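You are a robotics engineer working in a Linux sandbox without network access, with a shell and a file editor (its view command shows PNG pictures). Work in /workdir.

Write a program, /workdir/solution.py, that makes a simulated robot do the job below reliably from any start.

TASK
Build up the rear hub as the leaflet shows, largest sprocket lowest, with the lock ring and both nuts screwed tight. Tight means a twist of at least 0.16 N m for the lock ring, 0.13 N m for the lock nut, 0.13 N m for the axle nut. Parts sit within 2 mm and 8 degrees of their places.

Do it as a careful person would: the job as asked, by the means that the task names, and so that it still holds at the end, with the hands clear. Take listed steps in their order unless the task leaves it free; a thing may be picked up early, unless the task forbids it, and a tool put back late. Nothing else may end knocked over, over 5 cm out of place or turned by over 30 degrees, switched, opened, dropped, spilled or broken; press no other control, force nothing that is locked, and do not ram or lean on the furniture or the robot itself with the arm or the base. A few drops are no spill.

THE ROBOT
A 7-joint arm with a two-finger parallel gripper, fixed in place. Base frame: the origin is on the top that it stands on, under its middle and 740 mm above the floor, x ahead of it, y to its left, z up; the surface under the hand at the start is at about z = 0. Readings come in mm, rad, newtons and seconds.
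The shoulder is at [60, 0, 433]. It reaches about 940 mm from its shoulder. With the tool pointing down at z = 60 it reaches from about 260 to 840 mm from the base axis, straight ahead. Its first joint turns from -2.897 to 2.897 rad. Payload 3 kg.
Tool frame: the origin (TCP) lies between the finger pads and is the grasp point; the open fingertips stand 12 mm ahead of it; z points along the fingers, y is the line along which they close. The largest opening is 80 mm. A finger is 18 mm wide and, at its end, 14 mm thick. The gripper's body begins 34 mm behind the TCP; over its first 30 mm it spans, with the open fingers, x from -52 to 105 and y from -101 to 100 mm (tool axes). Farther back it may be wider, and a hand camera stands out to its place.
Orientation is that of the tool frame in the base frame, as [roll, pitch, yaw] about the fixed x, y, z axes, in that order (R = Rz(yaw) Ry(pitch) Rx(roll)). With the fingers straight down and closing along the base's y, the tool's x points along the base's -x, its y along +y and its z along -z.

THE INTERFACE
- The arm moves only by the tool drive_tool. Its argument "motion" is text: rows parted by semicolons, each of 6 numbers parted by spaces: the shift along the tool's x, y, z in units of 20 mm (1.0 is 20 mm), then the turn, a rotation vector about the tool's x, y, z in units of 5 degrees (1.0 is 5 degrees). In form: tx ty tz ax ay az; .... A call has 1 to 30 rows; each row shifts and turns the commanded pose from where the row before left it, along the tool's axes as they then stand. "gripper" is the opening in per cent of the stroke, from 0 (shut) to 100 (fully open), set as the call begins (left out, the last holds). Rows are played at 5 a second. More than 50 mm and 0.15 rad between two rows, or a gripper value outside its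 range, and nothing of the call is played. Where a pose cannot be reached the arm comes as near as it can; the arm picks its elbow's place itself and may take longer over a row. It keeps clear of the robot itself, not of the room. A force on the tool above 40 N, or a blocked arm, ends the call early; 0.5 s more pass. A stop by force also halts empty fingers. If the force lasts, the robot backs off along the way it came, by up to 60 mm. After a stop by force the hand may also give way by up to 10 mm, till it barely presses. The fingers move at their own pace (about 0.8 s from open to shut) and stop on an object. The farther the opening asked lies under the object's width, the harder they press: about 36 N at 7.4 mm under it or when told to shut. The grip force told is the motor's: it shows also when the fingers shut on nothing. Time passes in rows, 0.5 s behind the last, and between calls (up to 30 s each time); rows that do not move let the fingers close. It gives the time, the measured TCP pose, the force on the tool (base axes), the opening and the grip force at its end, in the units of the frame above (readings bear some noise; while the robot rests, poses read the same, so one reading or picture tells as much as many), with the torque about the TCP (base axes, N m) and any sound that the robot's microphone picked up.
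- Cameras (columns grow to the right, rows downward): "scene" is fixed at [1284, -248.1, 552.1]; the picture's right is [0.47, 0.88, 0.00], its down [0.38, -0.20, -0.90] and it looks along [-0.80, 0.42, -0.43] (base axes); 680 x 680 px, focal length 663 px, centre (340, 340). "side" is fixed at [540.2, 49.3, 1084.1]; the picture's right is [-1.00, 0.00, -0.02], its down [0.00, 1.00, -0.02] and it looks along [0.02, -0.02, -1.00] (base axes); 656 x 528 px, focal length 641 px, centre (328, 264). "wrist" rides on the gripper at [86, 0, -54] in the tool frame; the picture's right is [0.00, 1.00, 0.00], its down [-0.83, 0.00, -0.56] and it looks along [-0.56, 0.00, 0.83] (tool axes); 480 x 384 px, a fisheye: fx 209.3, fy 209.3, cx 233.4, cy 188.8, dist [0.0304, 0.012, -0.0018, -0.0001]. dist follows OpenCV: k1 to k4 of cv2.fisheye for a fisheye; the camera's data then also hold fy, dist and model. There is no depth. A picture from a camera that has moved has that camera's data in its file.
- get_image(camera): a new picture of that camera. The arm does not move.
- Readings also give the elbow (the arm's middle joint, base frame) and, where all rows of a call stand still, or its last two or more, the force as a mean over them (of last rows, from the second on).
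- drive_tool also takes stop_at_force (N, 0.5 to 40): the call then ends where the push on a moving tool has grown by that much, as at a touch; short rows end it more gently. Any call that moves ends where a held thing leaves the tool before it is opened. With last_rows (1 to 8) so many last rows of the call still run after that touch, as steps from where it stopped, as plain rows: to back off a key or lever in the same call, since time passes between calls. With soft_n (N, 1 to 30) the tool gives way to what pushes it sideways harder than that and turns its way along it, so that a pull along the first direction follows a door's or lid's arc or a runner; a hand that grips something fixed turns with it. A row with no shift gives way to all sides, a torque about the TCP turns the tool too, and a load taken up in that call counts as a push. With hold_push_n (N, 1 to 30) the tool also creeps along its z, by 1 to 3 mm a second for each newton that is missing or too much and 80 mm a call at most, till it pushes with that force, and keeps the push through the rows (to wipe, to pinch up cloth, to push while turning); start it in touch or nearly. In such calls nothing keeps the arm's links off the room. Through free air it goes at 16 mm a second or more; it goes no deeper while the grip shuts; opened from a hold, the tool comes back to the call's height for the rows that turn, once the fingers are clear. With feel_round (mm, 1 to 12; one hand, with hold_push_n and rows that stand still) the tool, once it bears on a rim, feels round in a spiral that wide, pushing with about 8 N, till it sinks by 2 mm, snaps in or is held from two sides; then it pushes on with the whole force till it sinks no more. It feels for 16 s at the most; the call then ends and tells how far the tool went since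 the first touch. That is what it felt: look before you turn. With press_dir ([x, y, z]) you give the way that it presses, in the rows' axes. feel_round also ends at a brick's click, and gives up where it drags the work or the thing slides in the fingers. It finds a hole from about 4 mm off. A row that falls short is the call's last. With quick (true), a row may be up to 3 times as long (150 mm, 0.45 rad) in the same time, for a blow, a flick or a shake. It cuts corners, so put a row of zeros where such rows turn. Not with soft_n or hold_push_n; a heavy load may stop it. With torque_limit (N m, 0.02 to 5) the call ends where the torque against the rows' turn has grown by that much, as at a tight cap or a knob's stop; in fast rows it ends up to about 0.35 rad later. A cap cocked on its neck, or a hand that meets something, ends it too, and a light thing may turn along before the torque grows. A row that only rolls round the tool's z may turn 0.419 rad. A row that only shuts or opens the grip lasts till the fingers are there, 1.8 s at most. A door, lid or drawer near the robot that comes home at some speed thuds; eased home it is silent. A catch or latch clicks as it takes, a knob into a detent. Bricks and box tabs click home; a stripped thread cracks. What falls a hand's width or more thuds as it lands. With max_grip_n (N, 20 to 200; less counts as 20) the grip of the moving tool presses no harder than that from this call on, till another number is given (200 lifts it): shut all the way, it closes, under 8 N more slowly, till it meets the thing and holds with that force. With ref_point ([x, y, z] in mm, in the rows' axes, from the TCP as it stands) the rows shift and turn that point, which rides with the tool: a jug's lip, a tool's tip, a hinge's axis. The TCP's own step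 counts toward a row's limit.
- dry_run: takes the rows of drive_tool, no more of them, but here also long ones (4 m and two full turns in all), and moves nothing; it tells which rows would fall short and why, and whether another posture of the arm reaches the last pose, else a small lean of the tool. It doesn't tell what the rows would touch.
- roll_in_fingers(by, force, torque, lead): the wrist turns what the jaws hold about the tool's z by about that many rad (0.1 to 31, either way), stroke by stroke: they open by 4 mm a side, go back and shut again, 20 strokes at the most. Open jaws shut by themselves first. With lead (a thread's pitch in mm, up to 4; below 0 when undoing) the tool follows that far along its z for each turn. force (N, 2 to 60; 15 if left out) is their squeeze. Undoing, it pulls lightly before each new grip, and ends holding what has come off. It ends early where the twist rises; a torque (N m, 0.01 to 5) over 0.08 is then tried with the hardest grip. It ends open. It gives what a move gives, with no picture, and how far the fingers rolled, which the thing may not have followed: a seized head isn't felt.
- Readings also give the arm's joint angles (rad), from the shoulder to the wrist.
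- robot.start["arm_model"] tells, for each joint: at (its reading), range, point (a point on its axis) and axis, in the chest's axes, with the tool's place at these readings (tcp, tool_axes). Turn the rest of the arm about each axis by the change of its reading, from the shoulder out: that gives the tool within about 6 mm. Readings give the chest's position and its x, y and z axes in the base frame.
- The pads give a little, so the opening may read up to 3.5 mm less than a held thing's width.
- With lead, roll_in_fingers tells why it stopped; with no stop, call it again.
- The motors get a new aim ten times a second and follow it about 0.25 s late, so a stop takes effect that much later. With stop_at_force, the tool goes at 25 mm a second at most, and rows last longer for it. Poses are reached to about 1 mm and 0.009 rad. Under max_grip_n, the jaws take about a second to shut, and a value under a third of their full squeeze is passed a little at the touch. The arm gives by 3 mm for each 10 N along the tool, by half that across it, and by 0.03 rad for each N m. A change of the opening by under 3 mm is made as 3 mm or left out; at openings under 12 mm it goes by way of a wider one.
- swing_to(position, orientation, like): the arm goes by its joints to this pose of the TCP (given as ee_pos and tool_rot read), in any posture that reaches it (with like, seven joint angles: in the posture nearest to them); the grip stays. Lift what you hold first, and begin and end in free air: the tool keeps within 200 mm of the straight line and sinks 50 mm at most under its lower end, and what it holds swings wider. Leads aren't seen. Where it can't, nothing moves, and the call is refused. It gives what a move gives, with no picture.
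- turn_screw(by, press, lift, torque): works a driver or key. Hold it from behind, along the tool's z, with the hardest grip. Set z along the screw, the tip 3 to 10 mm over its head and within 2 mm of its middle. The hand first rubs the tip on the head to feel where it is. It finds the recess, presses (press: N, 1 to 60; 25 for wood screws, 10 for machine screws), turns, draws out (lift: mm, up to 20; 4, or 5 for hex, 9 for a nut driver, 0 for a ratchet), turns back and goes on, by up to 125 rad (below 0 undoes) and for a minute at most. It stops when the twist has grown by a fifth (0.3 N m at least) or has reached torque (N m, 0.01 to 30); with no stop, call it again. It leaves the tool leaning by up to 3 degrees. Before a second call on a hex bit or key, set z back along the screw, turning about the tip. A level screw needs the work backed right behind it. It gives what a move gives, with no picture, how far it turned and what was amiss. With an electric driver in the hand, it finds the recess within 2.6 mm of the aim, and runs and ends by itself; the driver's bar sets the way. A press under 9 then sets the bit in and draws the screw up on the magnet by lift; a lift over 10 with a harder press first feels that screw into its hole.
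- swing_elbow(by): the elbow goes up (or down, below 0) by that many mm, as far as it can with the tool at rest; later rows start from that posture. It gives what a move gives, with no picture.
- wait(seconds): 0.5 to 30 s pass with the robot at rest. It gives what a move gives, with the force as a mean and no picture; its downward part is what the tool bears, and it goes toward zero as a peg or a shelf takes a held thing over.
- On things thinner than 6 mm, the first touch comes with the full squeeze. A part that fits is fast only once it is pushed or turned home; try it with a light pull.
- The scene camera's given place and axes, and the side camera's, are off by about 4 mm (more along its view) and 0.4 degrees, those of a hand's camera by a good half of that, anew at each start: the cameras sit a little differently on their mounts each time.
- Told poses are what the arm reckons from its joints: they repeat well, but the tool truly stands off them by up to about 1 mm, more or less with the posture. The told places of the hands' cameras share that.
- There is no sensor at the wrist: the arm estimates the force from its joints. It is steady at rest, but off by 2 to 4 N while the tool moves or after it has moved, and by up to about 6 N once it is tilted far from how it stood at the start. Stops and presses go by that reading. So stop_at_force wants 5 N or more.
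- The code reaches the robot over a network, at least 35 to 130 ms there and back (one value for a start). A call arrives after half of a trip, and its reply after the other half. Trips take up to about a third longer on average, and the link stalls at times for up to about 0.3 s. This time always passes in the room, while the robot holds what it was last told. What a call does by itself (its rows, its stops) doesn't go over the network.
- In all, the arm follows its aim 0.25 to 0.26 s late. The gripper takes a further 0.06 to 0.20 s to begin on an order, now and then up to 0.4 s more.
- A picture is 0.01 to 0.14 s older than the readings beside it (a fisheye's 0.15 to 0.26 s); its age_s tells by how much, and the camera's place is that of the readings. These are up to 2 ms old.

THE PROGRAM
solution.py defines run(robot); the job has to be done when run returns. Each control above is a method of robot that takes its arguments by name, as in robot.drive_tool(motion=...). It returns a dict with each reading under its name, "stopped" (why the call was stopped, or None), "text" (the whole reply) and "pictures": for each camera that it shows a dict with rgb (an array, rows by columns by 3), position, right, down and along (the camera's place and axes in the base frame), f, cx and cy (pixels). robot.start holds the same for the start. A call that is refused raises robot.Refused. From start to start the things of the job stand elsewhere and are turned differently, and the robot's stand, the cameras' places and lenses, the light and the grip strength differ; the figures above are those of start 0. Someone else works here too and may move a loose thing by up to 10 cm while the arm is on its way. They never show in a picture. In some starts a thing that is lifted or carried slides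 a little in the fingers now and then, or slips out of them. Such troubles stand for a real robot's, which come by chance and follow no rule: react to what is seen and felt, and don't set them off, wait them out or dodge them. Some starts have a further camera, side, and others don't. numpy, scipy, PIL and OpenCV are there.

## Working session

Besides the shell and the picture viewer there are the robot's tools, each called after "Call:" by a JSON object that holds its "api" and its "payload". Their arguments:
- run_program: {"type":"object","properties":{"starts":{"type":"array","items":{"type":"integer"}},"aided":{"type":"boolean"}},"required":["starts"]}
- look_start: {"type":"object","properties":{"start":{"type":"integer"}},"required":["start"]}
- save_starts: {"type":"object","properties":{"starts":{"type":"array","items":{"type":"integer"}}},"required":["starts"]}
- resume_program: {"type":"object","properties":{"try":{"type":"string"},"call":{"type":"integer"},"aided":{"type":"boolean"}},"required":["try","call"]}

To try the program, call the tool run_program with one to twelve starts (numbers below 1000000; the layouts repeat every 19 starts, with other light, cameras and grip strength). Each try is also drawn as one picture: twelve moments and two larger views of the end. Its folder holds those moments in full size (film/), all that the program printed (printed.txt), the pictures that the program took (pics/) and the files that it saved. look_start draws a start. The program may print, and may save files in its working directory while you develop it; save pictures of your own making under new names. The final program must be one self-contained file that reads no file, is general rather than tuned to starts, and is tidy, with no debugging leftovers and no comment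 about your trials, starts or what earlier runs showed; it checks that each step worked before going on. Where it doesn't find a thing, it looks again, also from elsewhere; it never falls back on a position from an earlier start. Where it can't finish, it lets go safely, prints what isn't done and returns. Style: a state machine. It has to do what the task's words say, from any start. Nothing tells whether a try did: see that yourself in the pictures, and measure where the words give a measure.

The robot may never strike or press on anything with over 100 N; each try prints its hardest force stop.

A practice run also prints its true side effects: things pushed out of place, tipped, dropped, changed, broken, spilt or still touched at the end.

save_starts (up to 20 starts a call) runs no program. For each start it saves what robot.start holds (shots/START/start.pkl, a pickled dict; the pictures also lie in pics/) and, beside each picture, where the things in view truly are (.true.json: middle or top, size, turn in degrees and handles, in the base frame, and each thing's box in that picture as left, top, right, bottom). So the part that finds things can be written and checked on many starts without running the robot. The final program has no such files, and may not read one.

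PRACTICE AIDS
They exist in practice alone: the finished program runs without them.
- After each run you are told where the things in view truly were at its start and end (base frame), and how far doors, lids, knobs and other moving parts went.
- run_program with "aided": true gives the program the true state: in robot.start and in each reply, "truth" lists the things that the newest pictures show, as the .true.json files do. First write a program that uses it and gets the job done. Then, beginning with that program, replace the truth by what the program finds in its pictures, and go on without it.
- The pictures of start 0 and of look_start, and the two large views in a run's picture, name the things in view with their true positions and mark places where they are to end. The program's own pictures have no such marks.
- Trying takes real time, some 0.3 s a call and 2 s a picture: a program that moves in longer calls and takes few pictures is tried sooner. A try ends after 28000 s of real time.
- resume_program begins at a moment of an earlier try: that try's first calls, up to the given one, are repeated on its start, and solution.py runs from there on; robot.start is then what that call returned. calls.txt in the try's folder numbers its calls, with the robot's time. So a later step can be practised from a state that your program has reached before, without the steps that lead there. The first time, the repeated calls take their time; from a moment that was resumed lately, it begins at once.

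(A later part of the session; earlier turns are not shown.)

```bash
cd /workdir; cat src/27_find.py src/30_arm.py
```

```text
# ---------------------------------------------------------------- finding things

def nudge(x):
    """A small change of pose: shifts in mm, then turns in degrees, about x, y and z."""
    return pose(x[:3], rotmat(np.radians(x[3:6])))


def tints(rgb):
    """How much redder than green, and how much greener than blue, each pixel is (-1 to 1)."""
    r, g, b = np.moveaxis(np.asarray(rgb, np.float32) + 6, -1, 0)
    return (r - g) / (r + g), (g - b) / (g + b)


def top_view(picture, points):
    """The picture's colours at a grid of points, and where it shows them."""
    pixels = picture.project(points)
    shown = picture.holds(pixels) & ((points - picture.eye) @ picture.T[:3, 2] > 0)
    return picture.sample(picture.rgb, np.where(shown[..., None], pixels, 0)), shown


def disc_filter(image, radius, hole=0.0):
    span = np.arange(-int(radius) - 1, int(radius) + 2)
    r = np.hypot(*np.meshgrid(span, span))
    kernel = np.clip(radius - r + 0.5, 0, 1) * (np.clip(r - hole + 0.5, 0, 1) if hole else 1)
    return cv2.filter2D(image.astype(np.float32), -1, (kernel / kernel.sum()).astype(np.float32))


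def find_board(picture, parts):
    """(score, pose) of the board, from the six red spacers and the hub's blue block."""
    cell = 3.0
    grid = np.stack(np.meshgrid(np.arange(-500, 1100, cell), np.arange(-1000, 1000, cell), [27.0]), -1)[:, :, 0]
    rgb, shown = top_view(picture, grid)
    rg, gb = tints(rgb)
    red = np.clip(rg - gb, -0.1, 0.35) * shown
    ring = disc_filter(red, 22 / cell, 16 / cell) - np.maximum(disc_filter(red, 11 / cell), disc_filter(red, 36 / cell, 29 / cell))
    ring = ndimage.maximum_filter(np.clip(ring / 0.15, 0, 1), 3)
    blue = disc_filter(np.clip((-rg - 2 * gb) / 0.15, 0, 1) * (gb < 0.02) * shown, 45 / cell)
    spots = np.array([part.home[:3, 3] for part in parts if part.kind == 'spacer'])
    rows, columns = np.nonzero(blue > 0.1)
    best = (0.0, None)
    for yaw in np.arange(0, 360, 1.5) if len(rows) else ():
        steps = np.round(spots @ turn(EZ, yaw).T / cell).astype(int)
        score = 3 * blue[rows, columns] + sum(ring[(rows + dy) % len(ring), (columns + dx) % ring.shape[1]] for dx, dy, _ in steps)
        i = score.argmax()
        if score[i] > best[0]:
            best = (score[i], pose(grid[rows[i], columns[i]] * (1, 1, 0), turn(EZ, yaw)))
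    return best


def spot_maps(picture, grid, radii):
    """For each look, how much the picture shows such a thing at each point of a millimetre grid."""
    rgb, shown = top_view(picture, grid)
    rgb = cv2.GaussianBlur(rgb, (0, 0), 0.8)
    around = cv2.medianBlur(rgb, 61)
    redder, greener = np.subtract(tints(rgb), tints(around))
    lighter = np.log((rgb.sum(2) + 20.0) / (around.sum(2) + 20.0))
    greyer = np.hypot(*tints(around)) - np.hypot(*tints(rgb))
    evidence = {
        'gold': np.maximum((greener - 0.04) / 0.12, (lighter - 0.2) / 0.25),
        'red': (redder - greener - 0.05) / 0.15,
        'black': -lighter / 0.7 - 0.15 + np.clip(greyer / 0.25, -0.5, 0.4),
        'grey': np.maximum(lighter / 0.6, -lighter / 1.5) + greyer / 0.12 - 0.15}
    maps = {}
    for look, radius in radii.items():
        image = np.clip(evidence[look], 0, 1)
        maps[look] = disc_filter(image, radius, 0.55 * radius) - 1.5 * disc_filter(image, 1.25 * radius + 9, 1.25 * radius + 3)
    return maps, np.clip(unit(picture.eye - grid)[..., 2] - 0.6, 0, 1) * shown


def find_spots(pictures, blockers, board, radii):
    """(score, look, point) of the small things that the pictures show on the bench, the clearest first."""
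    flat = np.stack(np.meshgrid(np.arange(-440.0, 480), np.arange(TABLE_EDGE, 220.0), [0.0]), -1)[:, :, 0]
    grid = apply(board, flat + EZ * (ndimage.uniform_filter(ground(flat), 21) + 7)[..., None])
    views = [spot_maps(picture, grid, radii) for picture in pictures]
    spots = []
    for look, radius in radii.items():
        best = np.max([maps[look] * (weight > 0) for maps, weight in views], 0)
        peaks = (best == ndimage.maximum_filter(best, int(1.5 * radius))) & (best > 0.2)
        points = grid[peaks]
        scores = np.array([ndimage.maximum_filter(maps[look], 7)[peaks] for maps, _ in views])
        weights = np.array([weight[peaks] * ~hidden(points, picture.eye, solids, 1.0)
                            for (_, weight), picture, solids in zip(views, pictures, blockers)])
        means = (scores * weights).sum(0) / (weights.sum(0) + 0.03)
        spots += [(score, look, point) for score, point in zip(means, points) if score > 0.15]
    return sorted(spots, key=lambda spot: -spot[0])


def side_shade(pictures, T):
    """How light a nut's flats look beside the ground round it."""
    shades = []
    for picture in pictures:
        side = apply(T, circle(8.4, 0, 48))
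        facing = np.argsort(((side - T[:3, 3]) * (side - picture.eye)).sum(1))[:16]
        flats, around = (np.median(picture.sample(picture.rgb, picture.project(points)[None]).mean(2))
                         for points in (side[facing], T[:3, 3] + circle(22, -3, 48)))
        shades.append(flats / max(around, 1))
    return float(np.mean(shades))

# ---------------------------------------------------------------- the arm's model

LINKS = [(0, 0, 0), (0, 0, -1), (0, 316, 1), (82.5, 0, 1), (-82.5, 384, -1), (0, 0, 1), (88, 0, 1)]
JOINT_SIGN = np.array([1, 1, 1, -1, 1, -1, 1.0])
JOINT_ZERO = np.array([0, 0, 0, 0, 0, np.pi, np.pi / 4])
FLANGE_TO_TOOL = pose((0, 0, 207), turn(EZ, 135))
LINK_BALLS = {
    2: [(0, 0, -200, 62), (0, 0, -130, 62), (0, 0, -60, 62), (82, 60, 0, 60), (82, 20, 0, 60)],
    3: [(0, 0, 20, 60), (0, 0, 60, 60), (-82, 95, 0, 60), (-82, 55, 0, 60)],
    4: [(0, 35, 0, 55), (0, 60, 0, 55), (0, 84, 0, 54), (0, 0, -230, 58), (0, 35, -190, 54),
        (0, 70, -145, 42), (0, 85, -105, 40), (0, 92, -60, 42)],
    5: [(0, 0, 9, 55), (45, 10, 0, 52), (88, 38, 0, 50), (88, 0, 0, 50), (88, -22, 0, 50)],
}


def hand_balls(opening):
    """Balls (x, y, z, radius) in the tool frame that fill the hand at this opening."""
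    balls = [(0, y, -55, 21) for y in np.linspace(-80, 80, 15)]
    balls += [(0, y, -82, 29) for y in np.linspace(-72, 72, 9)]
    balls += [(x, y, -39, 5) for x in (-15, 0, 15) for y in np.linspace(-95, 95, 23)]
    balls += [(x, y, z, 8) for x in (-44, -32) for y in (-10, 0, 10) for z in (-55, -65, -75)]
    balls += [(92, 0, -64, 25), (66, 0, -78, 11), (48, 0, -85, 11), (0, 0, -130, 47), (0, 65, -115, 22)]
    balls += [(x, y, -135, 25) for x in (-15, 15) for y in (-45, -68)]
    finger = [(x, y, z, 2) for x in (-7, -3.5, 0, 3.5, 7) for y in (2, 7, 12) for z in (10, 5.5, 1, -3)]
    finger += [(x, y, z, 5) for x in (-5, 5) for y, z in ((10, -7), (15, -14), (20, -21), (20, -29))]
    balls += [(x, side * (y + opening / 2), z, r) for side in (-1, 1) for x, y, z, r in finger]
    return np.array(balls, float)


class Kinematics:
    """Forward and inverse kinematics for batches of postures."""

    def __init__(self, start):
        self.shoulder = np.array(start['arm_model']['point'][0], float) + start['chest position']
        self.low, self.high = np.array(start['arm_model']['range'], float).T

    def frames(self, Q):
        Q = np.atleast_2d(Q) * JOINT_SIGN + JOINT_ZERO
        T, out = pose(self.shoulder), []
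        for (a, d, twist), q in zip(LINKS, Q.T):
            c, s, flat = np.cos(q), np.sin(q), float(twist == 0)
            A = np.zeros((len(Q), 4, 4))
            A[:, 0, 0], A[:, 0, 1], A[:, 0, 3] = c, -s, a
            A[:, 1, 0], A[:, 1, 1], A[:, 1, 2], A[:, 1, 3] = s * flat, c * flat, -twist, -d * twist
            A[:, 2, 0], A[:, 2, 1], A[:, 2, 2], A[:, 2, 3] = s * twist, c * twist, flat, d * flat
            A[:, 3, 3] = 1
            T = T @ A
            out.append(T)
        return np.stack(out + [T @ FLANGE_TO_TOOL], 1)

    def tool(self, q):
        return self.frames(q)[0, -1]

    def in_range(self, T):
        """A quick test that the wrist is not too far from the shoulder."""
        return np.linalg.norm(T[:3, 3] - 207 * T[:3, 2] - self.shoulder) < 790

    def _error_and_jacobian(self, Q, T):
        F = self.frames(Q)
        tip = F[:, 7]
        spin = rotvec(T[..., :3, :3] @ tip[:, :3, :3].transpose(0, 2, 1))
        error = np.hstack([(T[..., :3, 3] - tip[:, :3, 3]) / 400, spin])
        z = F[:, :7, :3, 2] * JOINT_SIGN[:, None]
        arm = (tip[:, None, :3, 3] - F[:, :7, :3, 3]) / 400
        return error, np.concatenate([np.cross(z, arm), z], 2).transpose(0, 2, 1)

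    def solve(self, Q, T, rounds, damping=1e-5):
        """Least joint motion from Q to the tool pose T, and which postures got there."""
        for _ in range(rounds):
            error, J = self._error_and_jacobian(Q, T)
            JT = J.transpose(0, 2, 1)
            step = (JT @ np.linalg.solve(J @ JT + damping * np.eye(6), error[..., None]))[..., 0]
            step *= np.minimum(1, 0.5 / np.maximum(np.abs(step).max(1, keepdims=True), 1e-9))
            Q = np.clip(Q + step, self.low, self.high)
        return Q, np.abs(self._error_and_jacobian(Q, T)[0]).max(1) < 3e-3

    def postures(self, T, near=None, count=48):
        """Many elbow-up postures that reach T."""
        to = T[:3, 3] - 207 * T[:3, 2] - self.shoulder
        Q = RNG.uniform([-1, -0.5, -1.4, 1.3, -2.4, 0, self.low[6]], [1, 1, 1.4, 2.8, 2.4, 1.8, self.high[6]], (count, 7))
        Q[:, 0] = np.clip(np.arctan2(to[1], to[0]) + 0.5 * Q[:, 0] - 0.6 * Q[:, 2], self.low[0], self.high[0])
        if near is not None:
            Q[:6] = near + RNG.normal(0, 0.2, (6, 7)) * (np.arange(6) > 0)[:, None]
        Q, ok = self.solve(Q, T, 22, 2e-3)
        return Q[ok & (np.abs(Q[:, 2]) < 1.9)]

    def follow(self, Q, poses):
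        """The postures that the arm takes up along straight lines through the poses."""
        path, ok = [Q], np.ones(len(Q), bool)
        for A, B in zip(poses, poses[1:]):
            far, angle = gap(A, B)
            count = int(max(far / 25, angle / 0.15)) + 1
            for i in range(count):
                Q, there = self.solve(Q, between(A, B, (i + 1) / count), 2)
                ok &= there & (np.abs(Q - path[-1]).max(1) < 0.45)
                path.append(Q)
        return np.stack(path, 1), ok

    def slack(self, Q):
        """The least distance (rad) of any joint from its limits."""
        return np.minimum(Q - self.low, self.high - Q).min(-1)

    def dexterity(self, Q):
        """The Jacobian's least singular value: small where the arm is stretched out."""
        return np.linalg.svd(self._error_and_jacobian(Q, np.eye(4))[1], compute_uv=False)[:, -1]


class Room:
    """What the robot may not touch: named lists of solids in the base frame."""

    def __init__(self, kin):
        self.kin = kin
        self.things = {
            'table': [box((-3000, -3000, -1000), (3000, 3000, 0))],
            'stand': [box((-203, -142, -2), (153, 222, 102))],
            'column': [tube(80, 100, 500).placed(pose(kin.shoulder * (1, 1, 0)))],
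        }

    def solids(self, skip=()):
        return [solid for name, solids in self.things.items() if name not in skip for solid in solids]

    def distance(self, points, skip=()):
        """Signed distance of each point from the nearest solid; beyond 120 mm it is not exact."""
        flat = points.reshape(-1, 3).astype(np.float32)
        best = np.full(len(flat), 1e3, np.float32)
        low, high = flat.min(0), flat.max(0)
        for solid in self.solids(skip):
            centre = solid.T[:3, 3]
            if np.linalg.norm(centre - np.clip(centre, low, high)) < np.linalg.norm(solid.half) + 120:
                np.minimum(best, solid.distance(flat), out=best)
        return best.reshape(points.shape[:-1])

    def hand_clearance(self, T, balls, skip=()):
        """Clearance of balls that ride on the tool, for each of the tool poses T."""
        T = np.asarray(T).reshape(-1, 4, 4)
        points = balls[:, :3] @ T[:, :3, :3].transpose(0, 2, 1) + T[:, None, :3, 3]
        return (self.distance(points, skip) - balls[:, 3]).min(1)

    def escape(self, T, balls):
        """The nearest pose in the open from which a straight line leads to T."""
        here = self.hand_clearance(T, balls)[0]
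        best, best_merit = T, min(here, 26)
        ways = [EZ, -T[:3, 2], EZ - T[:3, 2]] + [heading(a) + 0.6 * EZ for a in range(0, 360, 45)]
        steps = np.arange(6, 130, 8)
        for way in unit(ways) if here < 24 else ():
            clear = self.hand_clearance([shifted(T, way * step) for step in steps], balls)
            merit = np.where(np.cumprod(clear > min(here - 0.5, 8)), np.minimum(clear, 28) - 0.04 * steps, -np.inf)
            if merit.max() > best_merit:
                best, best_merit = shifted(T, way * steps[merit.argmax()]), merit.max()
        return best

    def arm_clearance(self, Q):
        """Clearance of the arm's links from the room, and of the hand's camera from the forearm."""
        F = self.kin.frames(Q)
        best = np.full(len(F), 1e3)
        for link, balls in LINK_BALLS.items():
            balls = np.array(balls, float)
            points = balls[:, :3] @ F[:, link, :3, :3].transpose(0, 2, 1) + F[:, link, None, :3, 3]
            skip = ('column',) if link < 4 else ()
            best = np.minimum(best, (self.distance(points, skip) - balls[:, 3]).min(1))
            if link == 4:
                for x, y in ((92, 0), (0, 80), (0, -80)):
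                    corner = F[:, 7, :3, :] @ (x, y, -70, 1)
                    apart = np.linalg.norm(points - corner[:, None], axis=2) - balls[:, 3] - 25
                    best = np.minimum(best, apart.min(1) + 10)
        return best

    def best_posture(self, poses, near=None, count=48):
        """(merit, postures along the way) of the best start for straight moves through the poses."""
        Q = self.kin.postures(poses[0], near, count)
        if not len(Q):
            return -np.inf, None
        paths, ok = self.kin.follow(Q, poses)
        paths = paths[ok]
        if not len(paths):
            return -np.inf, None
        flat = paths.reshape(-1, 7)
        clear = self.arm_clearance(flat).reshape(paths.shape[:2]).min(1)
        slack = self.kin.slack(paths).min(1)
        nimble = self.kin.dexterity(flat).reshape(paths.shape[:2]).min(1)
        merit = np.minimum(clear, 35) / 35 + np.minimum(slack, 0.35) / 0.35 + np.minimum(nimble, 0.2) / 0.2
        merit -= 0.1 * np.abs(paths[:, 0, 2])
        if near is not None:
            merit -= 0.06 * np.abs(paths[:, 0] - near).sum(1)
        merit[(clear < 8) | (slack < 0.05) | (nimble < 0.04)] = -np.inf
        best = int(np.argmax(merit))
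        return merit[best], paths[best]

    def _leg_is_free(self, a, b, balls, margins):
        count = int(np.abs(b - a).max() / 0.05) + 2
        Q = np.linspace(a, b, count)
        clear = np.minimum(self.arm_clearance(Q), self.hand_clearance(self.kin.frames(Q)[:, 7], balls))
        need = np.minimum(25, np.minimum(*[m + 60 * np.abs(Q - q).max(1) for q, m in margins]))
        return bool((clear > need).all())

    def _levelled(self, way):
        """The same way in short legs, with the tool's x axis kept level."""
        out = [way[0]]
        for a, b in zip(way, way[1:]):
            for q in np.linspace(a, b, int(np.abs(b - a).max() / 0.8) + 2)[1:]:
                T = self.kin.tool(q)
                x = unit(T[:3, 0] * (1, 1, 0))
                R = rotmat(np.cross(T[:3, 0], x)) @ T[:3, :3]
                out.append(self.kin.solve(q[None], pose(T[:3, 3], R), 8, 1e-3)[0][0])
        return out[:-1] + [way[-1]]

    def _stays_level(self, way):
        Q = np.concatenate([np.linspace(a, b, 5) for a, b in zip(way, way[1:])])
        slope = np.abs(self.kin.frames(Q)[:, 7, 2, 0])
        return slope.max() < max(0.15, slope[0], slope[-1]) + 0.05

    def route(self, a, b, balls, level=False):
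        """Postures from a to b between which straight joint moves are free."""
        margins = [(q, min(self.arm_clearance(q)[0], self.hand_clearance(self.kin.tool(q), balls)[0]) - 3) for q in (a, b)]

        def raised(q, by):
            return self.kin.solve(q[None], shifted(self.kin.tool(q), by * EZ), 8, 1e-2)[0][0]

        def detours():
            yield []
            for by in (80, 160, 260):
                up_a, up_middle, up_b = (raised(q, by) for q in (a, (a + b) / 2, b))
                yield from ([up_middle], [up_a], [up_b], [up_a, up_b], [up_a, raised(up_middle, by / 2), up_b])
            for _ in range(120):
                yield [np.clip(raised(q, RNG.uniform(40, 250)) + RNG.normal(0, 0.3, 7), self.kin.low + 0.05, self.kin.high - 0.05)
                       for q in (a, b)]

        for via in detours():
            way = [a] + via + [b]
            if level and not self._stays_level(way):
                way = self._levelled(way)
                if not self._stays_level(way):
                    continue
            if all(self._leg_is_free(p, q, balls, margins) for p, q in zip(way, way[1:])):
                return way[1:]
        raise Trouble('no free way for the arm')
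```

```bash
cd /workdir; cat src/40_motion.py src/50_grips.py
```

```text
# ---------------------------------------------------------------- motion

class Arm:
    """Moves the hand, keeping track of its commanded pose (aim) and its measured one (T)."""

    def __init__(self, robot):
        self.robot = robot
        self.kin = Kinematics(robot.start)
        self.room = Room(self.kin)
        self._note(robot.start)
        self.aim = self.T
        self.load, self.level = np.zeros((0, 4)), False
        self.told_mount = inverse(self.T) @ camera_pose(robot.start['pictures']['wrist'])
        self.mount = self.told_mount

    def _note(self, reply):
        self.reply = reply
        self.T = pose(reply['ee_pos'], Rotation.from_euler('xyz', reply['tool_rot']).as_matrix())
        self.q = np.array(reply['joint angles'], float)
        self.opening = float(reply['opening'])
        return reply

    def balls(self, opening=None):
        return np.vstack([hand_balls(self.opening if opening is None else opening), self.load])

    def look(self, camera='wrist'):
        self.seen = self.robot.get_image(camera=camera)
        picture = Picture(self.seen['pictures'][camera])
        if camera == 'wrist':
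            picture.tool = picture.T @ inverse(self.told_mount)
            picture.T = picture.tool @ self.mount
        picture.opening = self.opening
        return picture

    def drive(self, *poses, step=45.0, spin=0.14, rest=0, opening=None, **options):
        """Go along straight lines through the poses; tells whether the way was cut short."""
        way = [self.aim]
        for T in poses:
            start = way[-1]
            far, angle = gap(start, T)
            count = int(max(far / step, angle / spin)) + 1
            way += [between(start, T, (i + 1) / count) for i in range(count)]
        way += [way[-1]] * rest
        if opening is not None:
            options['gripper'] = float(np.clip(opening / 0.8, 0, 100))
        for first in range(0, len(way) - 1, 30):
            part = way[first:first + 31]
            steps = [inverse(a) @ b for a, b in zip(part, part[1:])]
            rows = [np.r_[D[:3, 3] / 20, np.degrees(rotvec(D[:3, :3])) / 5] for D in steps]
            reply = self._note(self.robot.drive_tool(
                motion='; '.join(' '.join('%.5f' % v for v in row) for row in rows), **options))
            self.aim = part[-1]
            if reply['stopped']:
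                self._resume_from(part, reply['stopped'])
                return True
        return False

    def _resume_from(self, way, why):
        if 'measured one' in why:
            self.aim = self.T
            return
        fine = [between(a, b, s) for a, b in zip(way, way[1:]) for s in np.linspace(0, 1, 21)]
        self.aim = min(fine, key=lambda T: np.dot(gap(T, self.T), (1, 100)))

    def move(self, *poses, **options):
        """Drive through free air."""
        if self.drive(*poses, **options):
            raise Trouble('the arm was stopped: ' + self.reply['stopped'])

    def settle(self, T, within=0.2, run_up=5 * EZ):
        """Come down to T, and again with the error taken out: the joints' friction repeats itself."""
        aim = T
        for _ in range(4):
            self.move(shifted(aim, run_up), shifted(aim, run_up / 2), aim, rest=1)
            note('settle', self.T[:3, 3] - T[:3, 3], np.degrees(gap(self.T, T)[1]))
            if np.linalg.norm(np.cross(self.T[:3, 3] - T[:3, 3], unit(run_up))) < within:
                break
            aim = T @ inverse(self.T) @ aim

    def grip(self, opening, **options):
        self.drive(rest=2, opening=opening, **options)

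    def _straight_is_free(self, poses):
        way = [self.aim] + list(poses)
        path, ok = self.kin.follow(self.q[None], way)
        path = path[0]
        if not ok[0] or self.kin.slack(path[1:]).min() < 0.15 or self.kin.dexterity(path[1:]).min() < 0.08:
            return False
        if self.room.arm_clearance(path[1:]).min() < 15 or abs(path[-1, 2]) > 1.5:
            return False
        count = int(np.dot(gap(*way[:2]), (1 / 8, 20))) + 2
        leg = np.array([between(*way[:2], s) for s in np.linspace(0, 1, count)])
        if self.level and np.abs(leg[:, 2, 0]).max() > max(0.15, *np.abs(leg[[0, -1], 2, 0])) + 0.05:
            return False
        clear = self.room.hand_clearance(leg, self.balls())
        ramp = 2.0 * np.arange(count)
        return bool((clear > np.minimum(20, np.minimum(clear[0] - 1 + ramp, clear[-1] - 1 + ramp[::-1]))).all())

    def _swing(self, q, T):
        route = self.room.route(self.q, q, self.balls(), self.level)
        start = self.q
        for goal in route:
            count = int(np.abs(goal - start).max() / 1.2) + 1
            for i in range(count):
                like = start + (goal - start) * (i + 1) / count
                P = T if goal is q and i == count - 1 else self.kin.tool(like)
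                reply = self._note(self.robot.swing_to(
                    position=P[:3, 3].tolist(), orientation=Rotation.from_matrix(P[:3, :3]).as_euler('xyz').tolist(),
                    like=like.tolist()))
                self.aim = self.T if reply['stopped'] else P
                if reply['stopped']:
                    raise Trouble('the arm was stopped: ' + reply['stopped'])
            start = goal

    def go(self, poses):
        """Get to the first pose in a posture from which the others can be reached in straight lines."""
        if self._straight_is_free(poses):
            return self.move(poses[0], rest=1)
        balls = self.balls()
        out = self.room.escape(self.aim, balls)
        if out is not self.aim and self.kin.follow(self.q[None], [self.aim, out])[1][0]:
            self.move(out)
        way = [self.room.escape(poses[0], balls)] + list(poses)
        if self._straight_is_free(way):
            return self.move(*way[:2], rest=1)
        for attempt in range(5):
            lead = way if attempt < 3 else way[1:]
            _, path = self.room.best_posture(lead, self.q)
            if path is None:
                continue
            try:
                self._swing(path[0], lead[0])
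            except self.robot.Refused:
                self.drive(shifted(self.aim, 50 * EZ))
                continue
            return self.move(poses[0], rest=1)
        raise Trouble('the arm finds no way to its goal')

    def choose(self, options, enough=2.6):
        """Of (cost, poses, anything) the one that suits the arm best."""
        best, best_merit = None, -np.inf
        for option in sorted(options, key=lambda option: option[0]):
            if 3.0 - option[0] < best_merit:
                break
            merit = self.room.best_posture(option[1], self.q, 24)[0] - option[0]
            if merit > best_merit:
                best, best_merit = option, merit
            if merit + option[0] > enough:
                break
        if best is None:
            raise Trouble('out of reach')
        return best

    def view(self, target, eyes):
        """Take a wrist picture of the target from the first of the eye points that suits."""
        options, balls = [], self.balls()
        for rank, eye in enumerate(eyes):
            for roll, pitch in itertools.product(range(0, 360, 30), (0, 15, 30)):
                camera = pose(eye, axes(target - eye, EX) @ turn(EZ, roll) @ turn(EX, -pitch))
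                T = camera @ inverse(self.mount)
                lean = angle_between(T[:3, 2], -EZ)
                if self.room.hand_clearance(T, balls)[0] > 12:
                    options.append((0.3 * rank + 0.3 * gap(T, self.aim)[1] + lean / 200, [T]))
        self.go(self.choose(options, 2.3)[1])
        return self.look()


# ---------------------------------------------------------------- grips, as poses of the tool in a part's frame

def face_grip(part, around, flip):
    """The pads pinch a plate's two faces near its rim."""
    out, depth = heading(around), min(18.0, part.radius - 30)
    return pose(out * (part.radius - depth + 12), np.column_stack([np.cross(out, flip * EZ), flip * EZ, -out]))


def rim_grip(around, lean, reach):
    """The pads close across a diameter; the hand leans from the axis towards `around`, camera uppermost,
    and the fingertips reach this far under the part's origin."""
    out, s, c = heading(around), np.sin(np.radians(lean)), np.cos(np.radians(lean))
    R = axes(-c * EZ - s * out, s * EZ - c * out)
    slant = max(abs(s), 1e-6)
    wide, long = min(18, reach / slant), min(17, reach / c)
    x = (wide + (reach - long * c) / slant) / 2 - 9
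    z = 12 - (long + (reach - wide * slant) / c) / 2
    return pose(-R @ (x * np.sign(s), 0, z), R)


def bearing(v):
    return float(np.degrees(np.arctan2(v[1], v[0])))


def load_balls(part, held):
    """Balls in the tool frame that fill a held part."""
    size = max(part.below, part.above) + 3
    points = np.vstack([circle(r, 0, int(r) + 4) for r in np.arange(part.radius - 2, 4, -14)])
    return np.c_[apply(held, points), np.full(len(points), size)]


def upright_grips(part):
    """The fingers point down a small part's axis, on a nut's flats."""
    return [pose((0, 0, 12 - part.reach), turn(EZ, yaw) @ DOWN) for yaw in range(0, 360, 60 if part.kind == 'nut' else 15)]


def slanted_grips(part):
    """Grips across a small part as it lies, with the hand leaning this way and that."""
    R = part.pose[:3, :3]
    arounds = np.arange(0, 360, 10 if part.kind == 'nut' else 20)
    if abs(R[2, 2]) < 0.995:
        level = bearing(R[2, :2]) + np.array([90, 270])
        arounds = np.r_[level, arounds[np.abs(heading(arounds) @ R[2]) < 0.15]]
    grips = []
    for y, lean, aside in itertools.product(heading(arounds), range(-48, 49, 8), (0, -4, 4)):
        z = turn(y, lean) @ unit(np.cross(y, np.cross(y, R[2])))
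        frame = np.column_stack([np.cross(y, z), y, z])
        grips.append(pose(frame @ (aside, 0, -12), frame))
    return grips


def off_flats(part, grip):
    """How far a nut is gripped from across its flats (0) towards across its corners (1)."""
    return abs(bearing(grip[:3, 1]) % 60 - 30) / 30 if part.kind == 'nut' else 0.0


def pad_overlap(part, grip):
    """How many millimetres of a small part's side lie between the pads."""
    half = min(part.below, part.above)
    x, _, z = apply(inverse(grip), np.linspace(-half, half, 21)[:, None] * EZ).T
    return 2 * half * np.mean((np.abs(x) < 7.5) & (z < 11) & (z > -4))


def standing_poses(part, grip, balls):
    """(cost, tool pose, part pose)s that set a gripped part on its base, over the origin of a flat top."""
    out = []
    flips = [np.eye(3)] + [turn(grip[:3, 1], 180)] * (part.below == part.above)
    for flip, tip in itertools.product(flips, (0, -10, 10, -20, 20, -30, 30)):
        P = pose(R=turn(grip[:3, 1], tip) @ flip)
        hand = (apply(P @ grip, balls[:, :3])[:, 2] - balls[:, 3]).min()
        low = apply(P, part.shape.sharp[::3, 0])[:, 2].min()
        height = max(0.3 - low, 1.0 - hand)
        out.append(((height + low) / 3 + abs(tip) / 25, shifted(P @ grip, height * EZ)))
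    return min(out, key=lambda option: option[0])
```

```bash
cd /workdir; sed -n 1,330p src/60_job.py
```

```text
# ---------------------------------------------------------------- the job

BENCH = np.array([(-220, 40), (-220, -140), (-50, -150), (110, -150), (280, -140), (310, 50), (140, 50)])
STAGES = ((-20, -140), (50, -140), (120, -140), (130, -80), (190, -70), (250, -80), (255, -145))


class Job:
    """A state machine: each state is a method that returns the next state."""

    def __init__(self, robot):
        self.arm = Arm(robot)
        self.room = self.arm.room
        self.parts, self.hub_shape = kit(), hub_shape()
        self.board = self.hub = None
        self.stack, self.spots, self.scans, self.tried = [], [], 0, 0
        self.part = self.held = None

    def run(self):
        state = self.survey
        while state is not None:
            state = state()

    # ------------------------------------------------------------ what is where

    def furnish(self):
        things = self.room.things
        things['board'] = [solid.placed(self.board) for solid in furniture(self.parts)]
        things['hub'] = [solid.placed(self.hub) for solid in self.hub_shape.solids]
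        for part in self.parts:
            if part in self.stack:
                part.pose = self.hub @ pose((0, 0, part.seat), turn(EZ, part.phase))
            things[part.name] = [] if part.pose is None else [solid.placed(part.pose) for solid in part.solids]

    def blockers(self, picture, *skip):
        solids = self.room.solids(('table', 'column') + skip)
        if self.held is not None and self.part.name not in skip:
            solids += [solid.placed(picture.tool @ self.held) for solid in self.part.solids]
        return solids

    def measure_hub(self, pictures):
        """The hub stands loose on the board: find where it is now."""
        hub, fits = shifted(self.hub, -self.hub[2, 3] * EZ), []
        sights = [Sight(picture, self.hub_shape, lambda x: hub @ pose(x[:3], turn(EZ, x[3])),
                        self.blockers(picture, 'hub', 'board')) for picture in pictures]
        for spread in ((1.2, 1.2, 0.4, 0.5), (5, 5, 0.4, 4)):
            fits.append(Fit(sights, spread))
            note('hub', fits[-1])
            if fits[-1].score > 0.42:
                break
        fit = fits[-1] if fits[-1].score > 1.15 * fits[0].score else fits[0]
        if fit.score < 0.22:
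            raise Trouble('the hub is not where it was')
        self.hub = sights[0].place(fit.x)
        self.furnish()

    def measure_part(self, pictures, spread):
        part, start = self.part, self.part.pose
        fit = Fit([Sight(picture, part.shape, lambda x: start @ nudge(x), self.blockers(picture, part.name))
                   for picture in pictures], spread)
        note(part.name, fit)
        if fit.score < 0.25:
            raise Trouble('the %s is not where it was' % part.name)
        part.pose = start @ nudge(fit.x)
        self.furnish()

    # ------------------------------------------------------------ states: getting to know the bench

    def set_board(self, board):
        self.board = self.hub = board
        for part in self.parts:
            part.pose = None if part.home is None else board @ part.home
        self.furnish()

    def survey(self):
        arm = self.arm
        found = [find_board(Picture(data), self.parts) for data in arm.robot.start['pictures'].values()]
        score, board = max(found, key=lambda result: result[0])
        self.set_board(board)
        over = [[pose(board[:3, 3] + 310 * EZ, turn(EZ, yaw) @ DOWN)] for yaw in range(0, 360, 30)]
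        arm.go(arm.choose([(0.2 * gap(poses[0], arm.T)[1], poses) for poses in over])[1])
        picture = arm.look()
        score, board = find_board(picture, self.parts)
        self.set_board(board)
        fit = Fit(self.board_sights(picture, lambda x: board @ pose(x[:3], turn(EZ, x[3]))), (7, 7, 0.01, 2), search=5000)
        note('board', fit)
        self.set_board(fit.sights[0].place(fit.x))
        return self.calibrate

    def board_sights(self, picture, place):
        sights = [Sight(picture, self.hub_shape, place)]
        for part in self.parts:
            if part.kind == 'spacer':
                sights.append(Sight(picture, part.shape, lambda x, part=part: place(x) @ part.home, self.room.things['hub']))
        return sights

    def calibrate(self):
        """Find how the wrist camera truly sits, from pictures of the hub as the hand rolls above it."""
        arm, board = self.arm, self.board
        sweeps = [[pose(board[:3, 3] + (TIP + 28) * EZ, turn(EZ, yaw + way * i) @ DOWN) for i in range(4)]
                  for yaw in range(0, 360, 20) for way in (-80, 80)]
        poses = arm.choose([(0.1 * gap(poses[0], arm.T)[1], poses) for poses in sweeps])[1]
        arm.go(poses)
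        pictures = [arm.look()]
        for T in poses[1:]:
            arm.move(T, spin=0.41, rest=1)
            pictures.append(arm.look())

        def seen_from(C):
            return lambda x: C @ inverse(nudge(x[4:])) @ inverse(C) @ board @ pose(x[:3], turn(EZ, x[3]))

        sights = [sight for picture in pictures for sight in self.board_sights(picture, seen_from(picture.T))]
        fit = Fit(sights, (2.5, 2.5, 0.2, 0.7, 1.5, 1.5, 1.5, 0.25, 0.25, 0.25), search=8000)
        note('calibration', fit)
        arm.mount = arm.mount @ nudge(fit.x[4:])
        self.set_board(board @ pose(fit.x[:3], turn(EZ, fit.x[3])))
        return self.next_part

    def next_part(self):
        if self.parts[-1] in self.stack:
            return None
        self.part = [part for part in self.parts if part not in self.stack and not part.skip][0]
        return self.fetch

    def fetch(self):
        part = self.part
        if part.pose is None:
            return self.search
        if part.kind in ('ring', 'nut'):
            return self.take_upright
        return {'plate': self.pinch_plate, 'cog': self.take_cog, 'spacer': self.take_spacer}[part.kind]

    # ------------------------------------------------------------ states: finding a loose part

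    def scan(self):
        """Look down on the bench and note where small things lie."""
        pictures, blockers = [], []
        self.scans += 1
        for x, y in BENCH + RNG.uniform(-45, 45, (len(BENCH), 2)) * (self.scans > 1):
            eyes = apply(self.board, [(x, y, 200), (x, y - 40, 240), (0.7 * x, y - 40, 290)])
            try:
                picture = self.arm.view(apply(self.board, (x, y, 0)), eyes)
            except Trouble:
                continue
            pictures.append(picture)
            blockers.append(self.room.things['board'][1:] + self.room.solids(('table', 'board'))
                            + [solid.placed(picture.tool) for solid in hand_solids(picture.opening)])
        self.spots = find_spots(pictures, blockers, self.board, {'gold': 20, 'black': 14, 'grey': 9})
        self.tried = 0
        note('spots', [(round(float(s), 2), look, *apply(inverse(self.board), p)[:2].astype(int).tolist()) for s, look, p in self.spots[:12]])
        return self.search

    def close_ups(self, point):
        """Pictures of a point on the bench from two sides."""
        arm, options = self.arm, []
        balls, solids = arm.balls(), self.room.solids(('table', self.part.name))
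        outward = np.cross(EZ, point - arm.kin.shoulder)
        for height, lean in itertools.product((48, 80, 130), (0, 18, 35)):
            hovers = np.array([pose(point, turn(outward, -lean) @ turn(EZ, yaw) @ DOWN) @ pose((0, 0, -height))
                               for yaw in range(0, 360, 20)])
            free = self.room.hand_clearance(hovers, balls) > 8
            blind = [hidden(point + circle(6, 4, 6), (T @ arm.mount)[:3, 3], solids).mean() for T in hovers]
            for first, span in itertools.product(range(0, 18, 2), (-6, 6, -4, 4, -2, 2)):
                way = (first + np.arange(0, span + np.sign(span), np.sign(span))) % 18
                if free[way].all() and arm.kin.in_range(hovers[first]):
                    cost = height / 100 + lean / 50 + (6 - abs(span)) / 8 + blind[way[0]] + blind[way[-1]]
                    options.append((cost + 0.1 * gap(hovers[first], arm.T)[1], list(hovers[way[[0, -1]]])))
        return self.look_twice(arm.choose(options, 2.3)[1])

    def look_twice(self, poses):
        self.arm.go(poses)
        first = self.arm.look()
        self.arm.move(poses[1], spin=0.41, rest=1)
        return [first, self.arm.look()]

    def resting(self, part, point, R):
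        """The pose in which the part, turned so, rests on the board or the table at this point."""
        edges = apply(inverse(self.board), point * (1, 1, 0) + part.shape.sharp[:, 0] @ R.T)
        return pose((*point[:2], (ground(edges) - edges[:, 2]).max() - 0.3), R)

    def recognise(self, part, point, pictures):
        """(score, pose) of the part, if it were the thing at this point."""
        blockers = [self.blockers(picture, part.name) for picture in pictures]

        def fit_from(T, spread, **options):
            sights = [Sight(picture, part.shape, lambda x: T @ nudge(x), solids) for picture, solids in zip(pictures, blockers)]
            fit = Fit(sights, spread, most=250, **options)
            return fit.score, T @ nudge(fit.x), fit

        def best(results, count=1):
            return sorted(results, key=lambda result: -result[0])[:count]

        spins, spin = ([turn(EZ, a) for a in (0, 20, 40)], 8) if part.kind == 'nut' else ([np.eye(3)], 0.01)
        leans = [turn(self.board[:3, :3] @ heading(a), tilt) for a in range(0, 360, 45) for tilt in (20, 45, 90)]
        others = best((fit_from(self.resting(part, point, R @ S), (3, 3, 2.5, 8, 8, 1.5 * spin), search=500, rounds=1)
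                       for R in leans for S in spins[::2]), 4)
        other, = best(fit_from(T, (1, 1, 1, 4, 4, spin), search=500) for _, T, _ in others)
        flat, = best(fit_from(self.resting(part, p, S), (3, 3, 0.7, 0.01, 0.01, spin)) for S in spins for p in (point, other[1][:3, 3]))
        note(part.name, 'flat', flat[2], apply(inverse(self.board), flat[1][:3, 3]))
        note('   other', other[2], apply(inverse(self.board), other[1][:3, 3]), 'tilt', angle_between(other[1][:3, 2], EZ))
        score, T, _ = flat if other[0] < flat[0] + 0.03 else other
        return score, T @ pose(R=turn(EX, 180 * (T[2, 2] < 0 and part.below == part.above)))

    def identify(self, point):
        """Look closely at a spot; tells whether one of the missing parts lies there."""
        pictures = self.close_ups(point)
        loose = {part.name: part for part in self.parts if part.home is None}
        found = [(*self.recognise(loose[name], point, pictures), loose[name]) for name in ('lock ring', 'dust seal', 'axle sleeve', 'axle nut')]
        score, T, part = max(found, key=lambda result: result[0])
        if score < 0.42:
            return False
        if part.kind == 'nut':
            shade = side_shade(pictures, T)
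            note('shade', shade)
            part = loose['lock nut' if shade < 0.52 else 'axle nut']
        note('FOUND', part.name, score)
        if part not in self.stack:
            part.pose = T
            self.furnish()
        return True

    def search(self):
        """Find the loose parts: each clear spot of the last scan is looked at closely."""
        missing = [part for part in self.parts if part.pose is None]
        known = [part for part in self.parts if part.pose is not None]
        self.spots = [spot for spot in self.spots
                      if all(np.linalg.norm((spot[2] - part.pose[:3, 3])[:2]) > part.radius + 7 for part in known)]
        if self.part.pose is not None and not (missing and self.spots and self.spots[0][0] > 0.5):
            return self.fetch
        if not self.spots or self.tried >= 2 + self.scans:
            return self.scan
        point = self.spots[0][2]
        self.spots = [spot for spot in self.spots if np.linalg.norm(spot[2] - point) > 12]
        try:
            self.tried += not self.identify(point)
        except Trouble:
            self.tried += 1
        return self.search

    # ------------------------------------------------------------ states: picking up

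    def close_on(self, T, lift, run_up=5 * EZ):
        """Go down round the part, shut the fingers and lift it."""
        arm, part = self.arm, self.part
        arm.settle(T, 0.35, run_up)
        arm.grip(2 * part.radius - 2.2 if part.soft else 0)
        self.held = inverse(arm.T) @ part.pose
        note('gripped', arm.opening, arm.reply['finger_force'], self.held[:3, 3])
        part.pose = None
        self.furnish()
        arm.load = load_balls(part, self.held)
        arm.move(*[shifted(arm.aim, share * lift * EZ) for share in (0.1, 0.3, 1)], step=30)

    def pinch_plate(self):
        arm, part = self.arm, self.part
        options = []
        for flip, off in itertools.product((1, -1), (0, -15, 15, -25, 25)):
            grip = face_grip(part, bearing(part.pose[2, :2]) + off, flip)
            T, across = part.pose @ grip, part.pose[:3, 2]
            poses = [shifted(T, 32 * EZ + side * 65 * across) for side in (-1, 1)] + [shifted(T, 32 * EZ), T, shifted(T, 110 * EZ)]
            if self.room.hand_clearance(poses, hand_balls(18), (part.name,)).min() > 3:
                options.append((abs(off) / 50, poses, grip))
        _, poses, grip = arm.choose(options)
        arm.go(poses)
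        pictures = [arm.look()]
        arm.move(poses[1], rest=1, opening=18)
        pictures.append(arm.look())
        self.measure_part(pictures, (1.5, 1.5, 1, 1, 0.3, 2))
        T = part.pose @ grip
        arm.move(shifted(T, 32 * EZ))
        self.close_on(T, 110)
        flip = np.sign(self.held[1, 2])
        self.held = pose(self.held[:3, 3] * (1, 0, 1), axes(flip * EY, self.held[:3, 0]))
        arm.level = True
        return self.thread_plate

    def rim_reach(self):
        """How far the fingertips may stand under the part while it is let onto the splines."""
        floor = max(other.seat + other.above for other in self.stack if other.kind != 'spacer')
        return float(np.clip(157 - floor, 4.2, 9))

    def take_across(self, grips, width):
        """Grip the part across its diameter with the best of the (cost, grip)s."""
        arm, part = self.arm, self.part
        opening = min(80, width + 14)
        rise = 12 + (part.radius if abs(part.pose[2, 2]) < 0.5 else 2)
        options = []
        for cost, grip in grips:
            T = part.pose @ grip
            way = [shifted(T, height * EZ) for height in np.linspace(0, rise, 4)]
            clear = self.room.hand_clearance(way, hand_balls(opening), (part.name,)).min()
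            if clear > 1.5:
                options.append((cost + 0.1 * max(0, 6 - clear), [way[-1], T], grip))
        _, poses, grip = arm.choose(options)
        if arm.opening < opening - 3:
            arm.grip(opening)
        arm.go(poses)
        arm.grip(opening)
        self.measure_part([arm.look()], (1.5, 1.5, 0.7, 1, 1, 2))
        self.close_on(part.pose @ grip, rise)

    def take_cog(self):
        part = self.part
        up, pitch = bearing(part.pose[2, :2]), 360.0 / part.teeth
        arounds = [a for a in np.arange(part.teeth) * pitch + 90 + pitch / 2 if abs((a - up + 180) % 360 - 180) < 25]
        self.take_across([(abs(lean - 65) / 60 + abs((a - up + 180) % 360 - 180) / 60, rim_grip(a, lean, self.rim_reach()))
                          for a in arounds for lean in range(50, 76, 5)], 2 * part.radius)
        return self.thread_ring

    def take_spacer(self):
        self.take_across([(abs(lean - 50) / 60 + abs(off) / 200, rim_grip(side + off, lean, self.rim_reach()))
                          for side in (90, 270) for off in (0, 15, -15, 30, -30, 45, -45) for lean in (42, 46, 50, 55)], 41)
        return self.thread_ring

    def small_opening(self):
        return 2 * self.part.radius + (10 if self.part.kind == 'nut' else 8)

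    def take_small(self, grips):
        """Look at a small part from two sides and take it with the best of the (cost, grip)s."""
        arm, part = self.arm, self.part
        balls, options = hand_balls(self.small_opening()), []
        for cost, grip in sorted(grips, key=lambda option: option[0])[:40]:
            T = part.pose @ grip
            hover = T @ pose((0, 0, -40))
            clear = self.room.hand_clearance([T @ pose((0, 0, -back)) for back in (4, 12, 22, 40)], balls, (part.name,)).min()
            for roll in (100, -100, 50, -50) if clear > 1 else ():
                rolled = [hover @ pose(R=turn(EZ, roll * share)) for share in (1, 0.7, 0.35)]
                if self.room.hand_clearance(rolled, balls).min() > 6:
                    options.append((cost + 0.2 * max(0, 3 - clear) + 20 / abs(roll) + 0.1 * gap(rolled[0], arm.T)[1],
```

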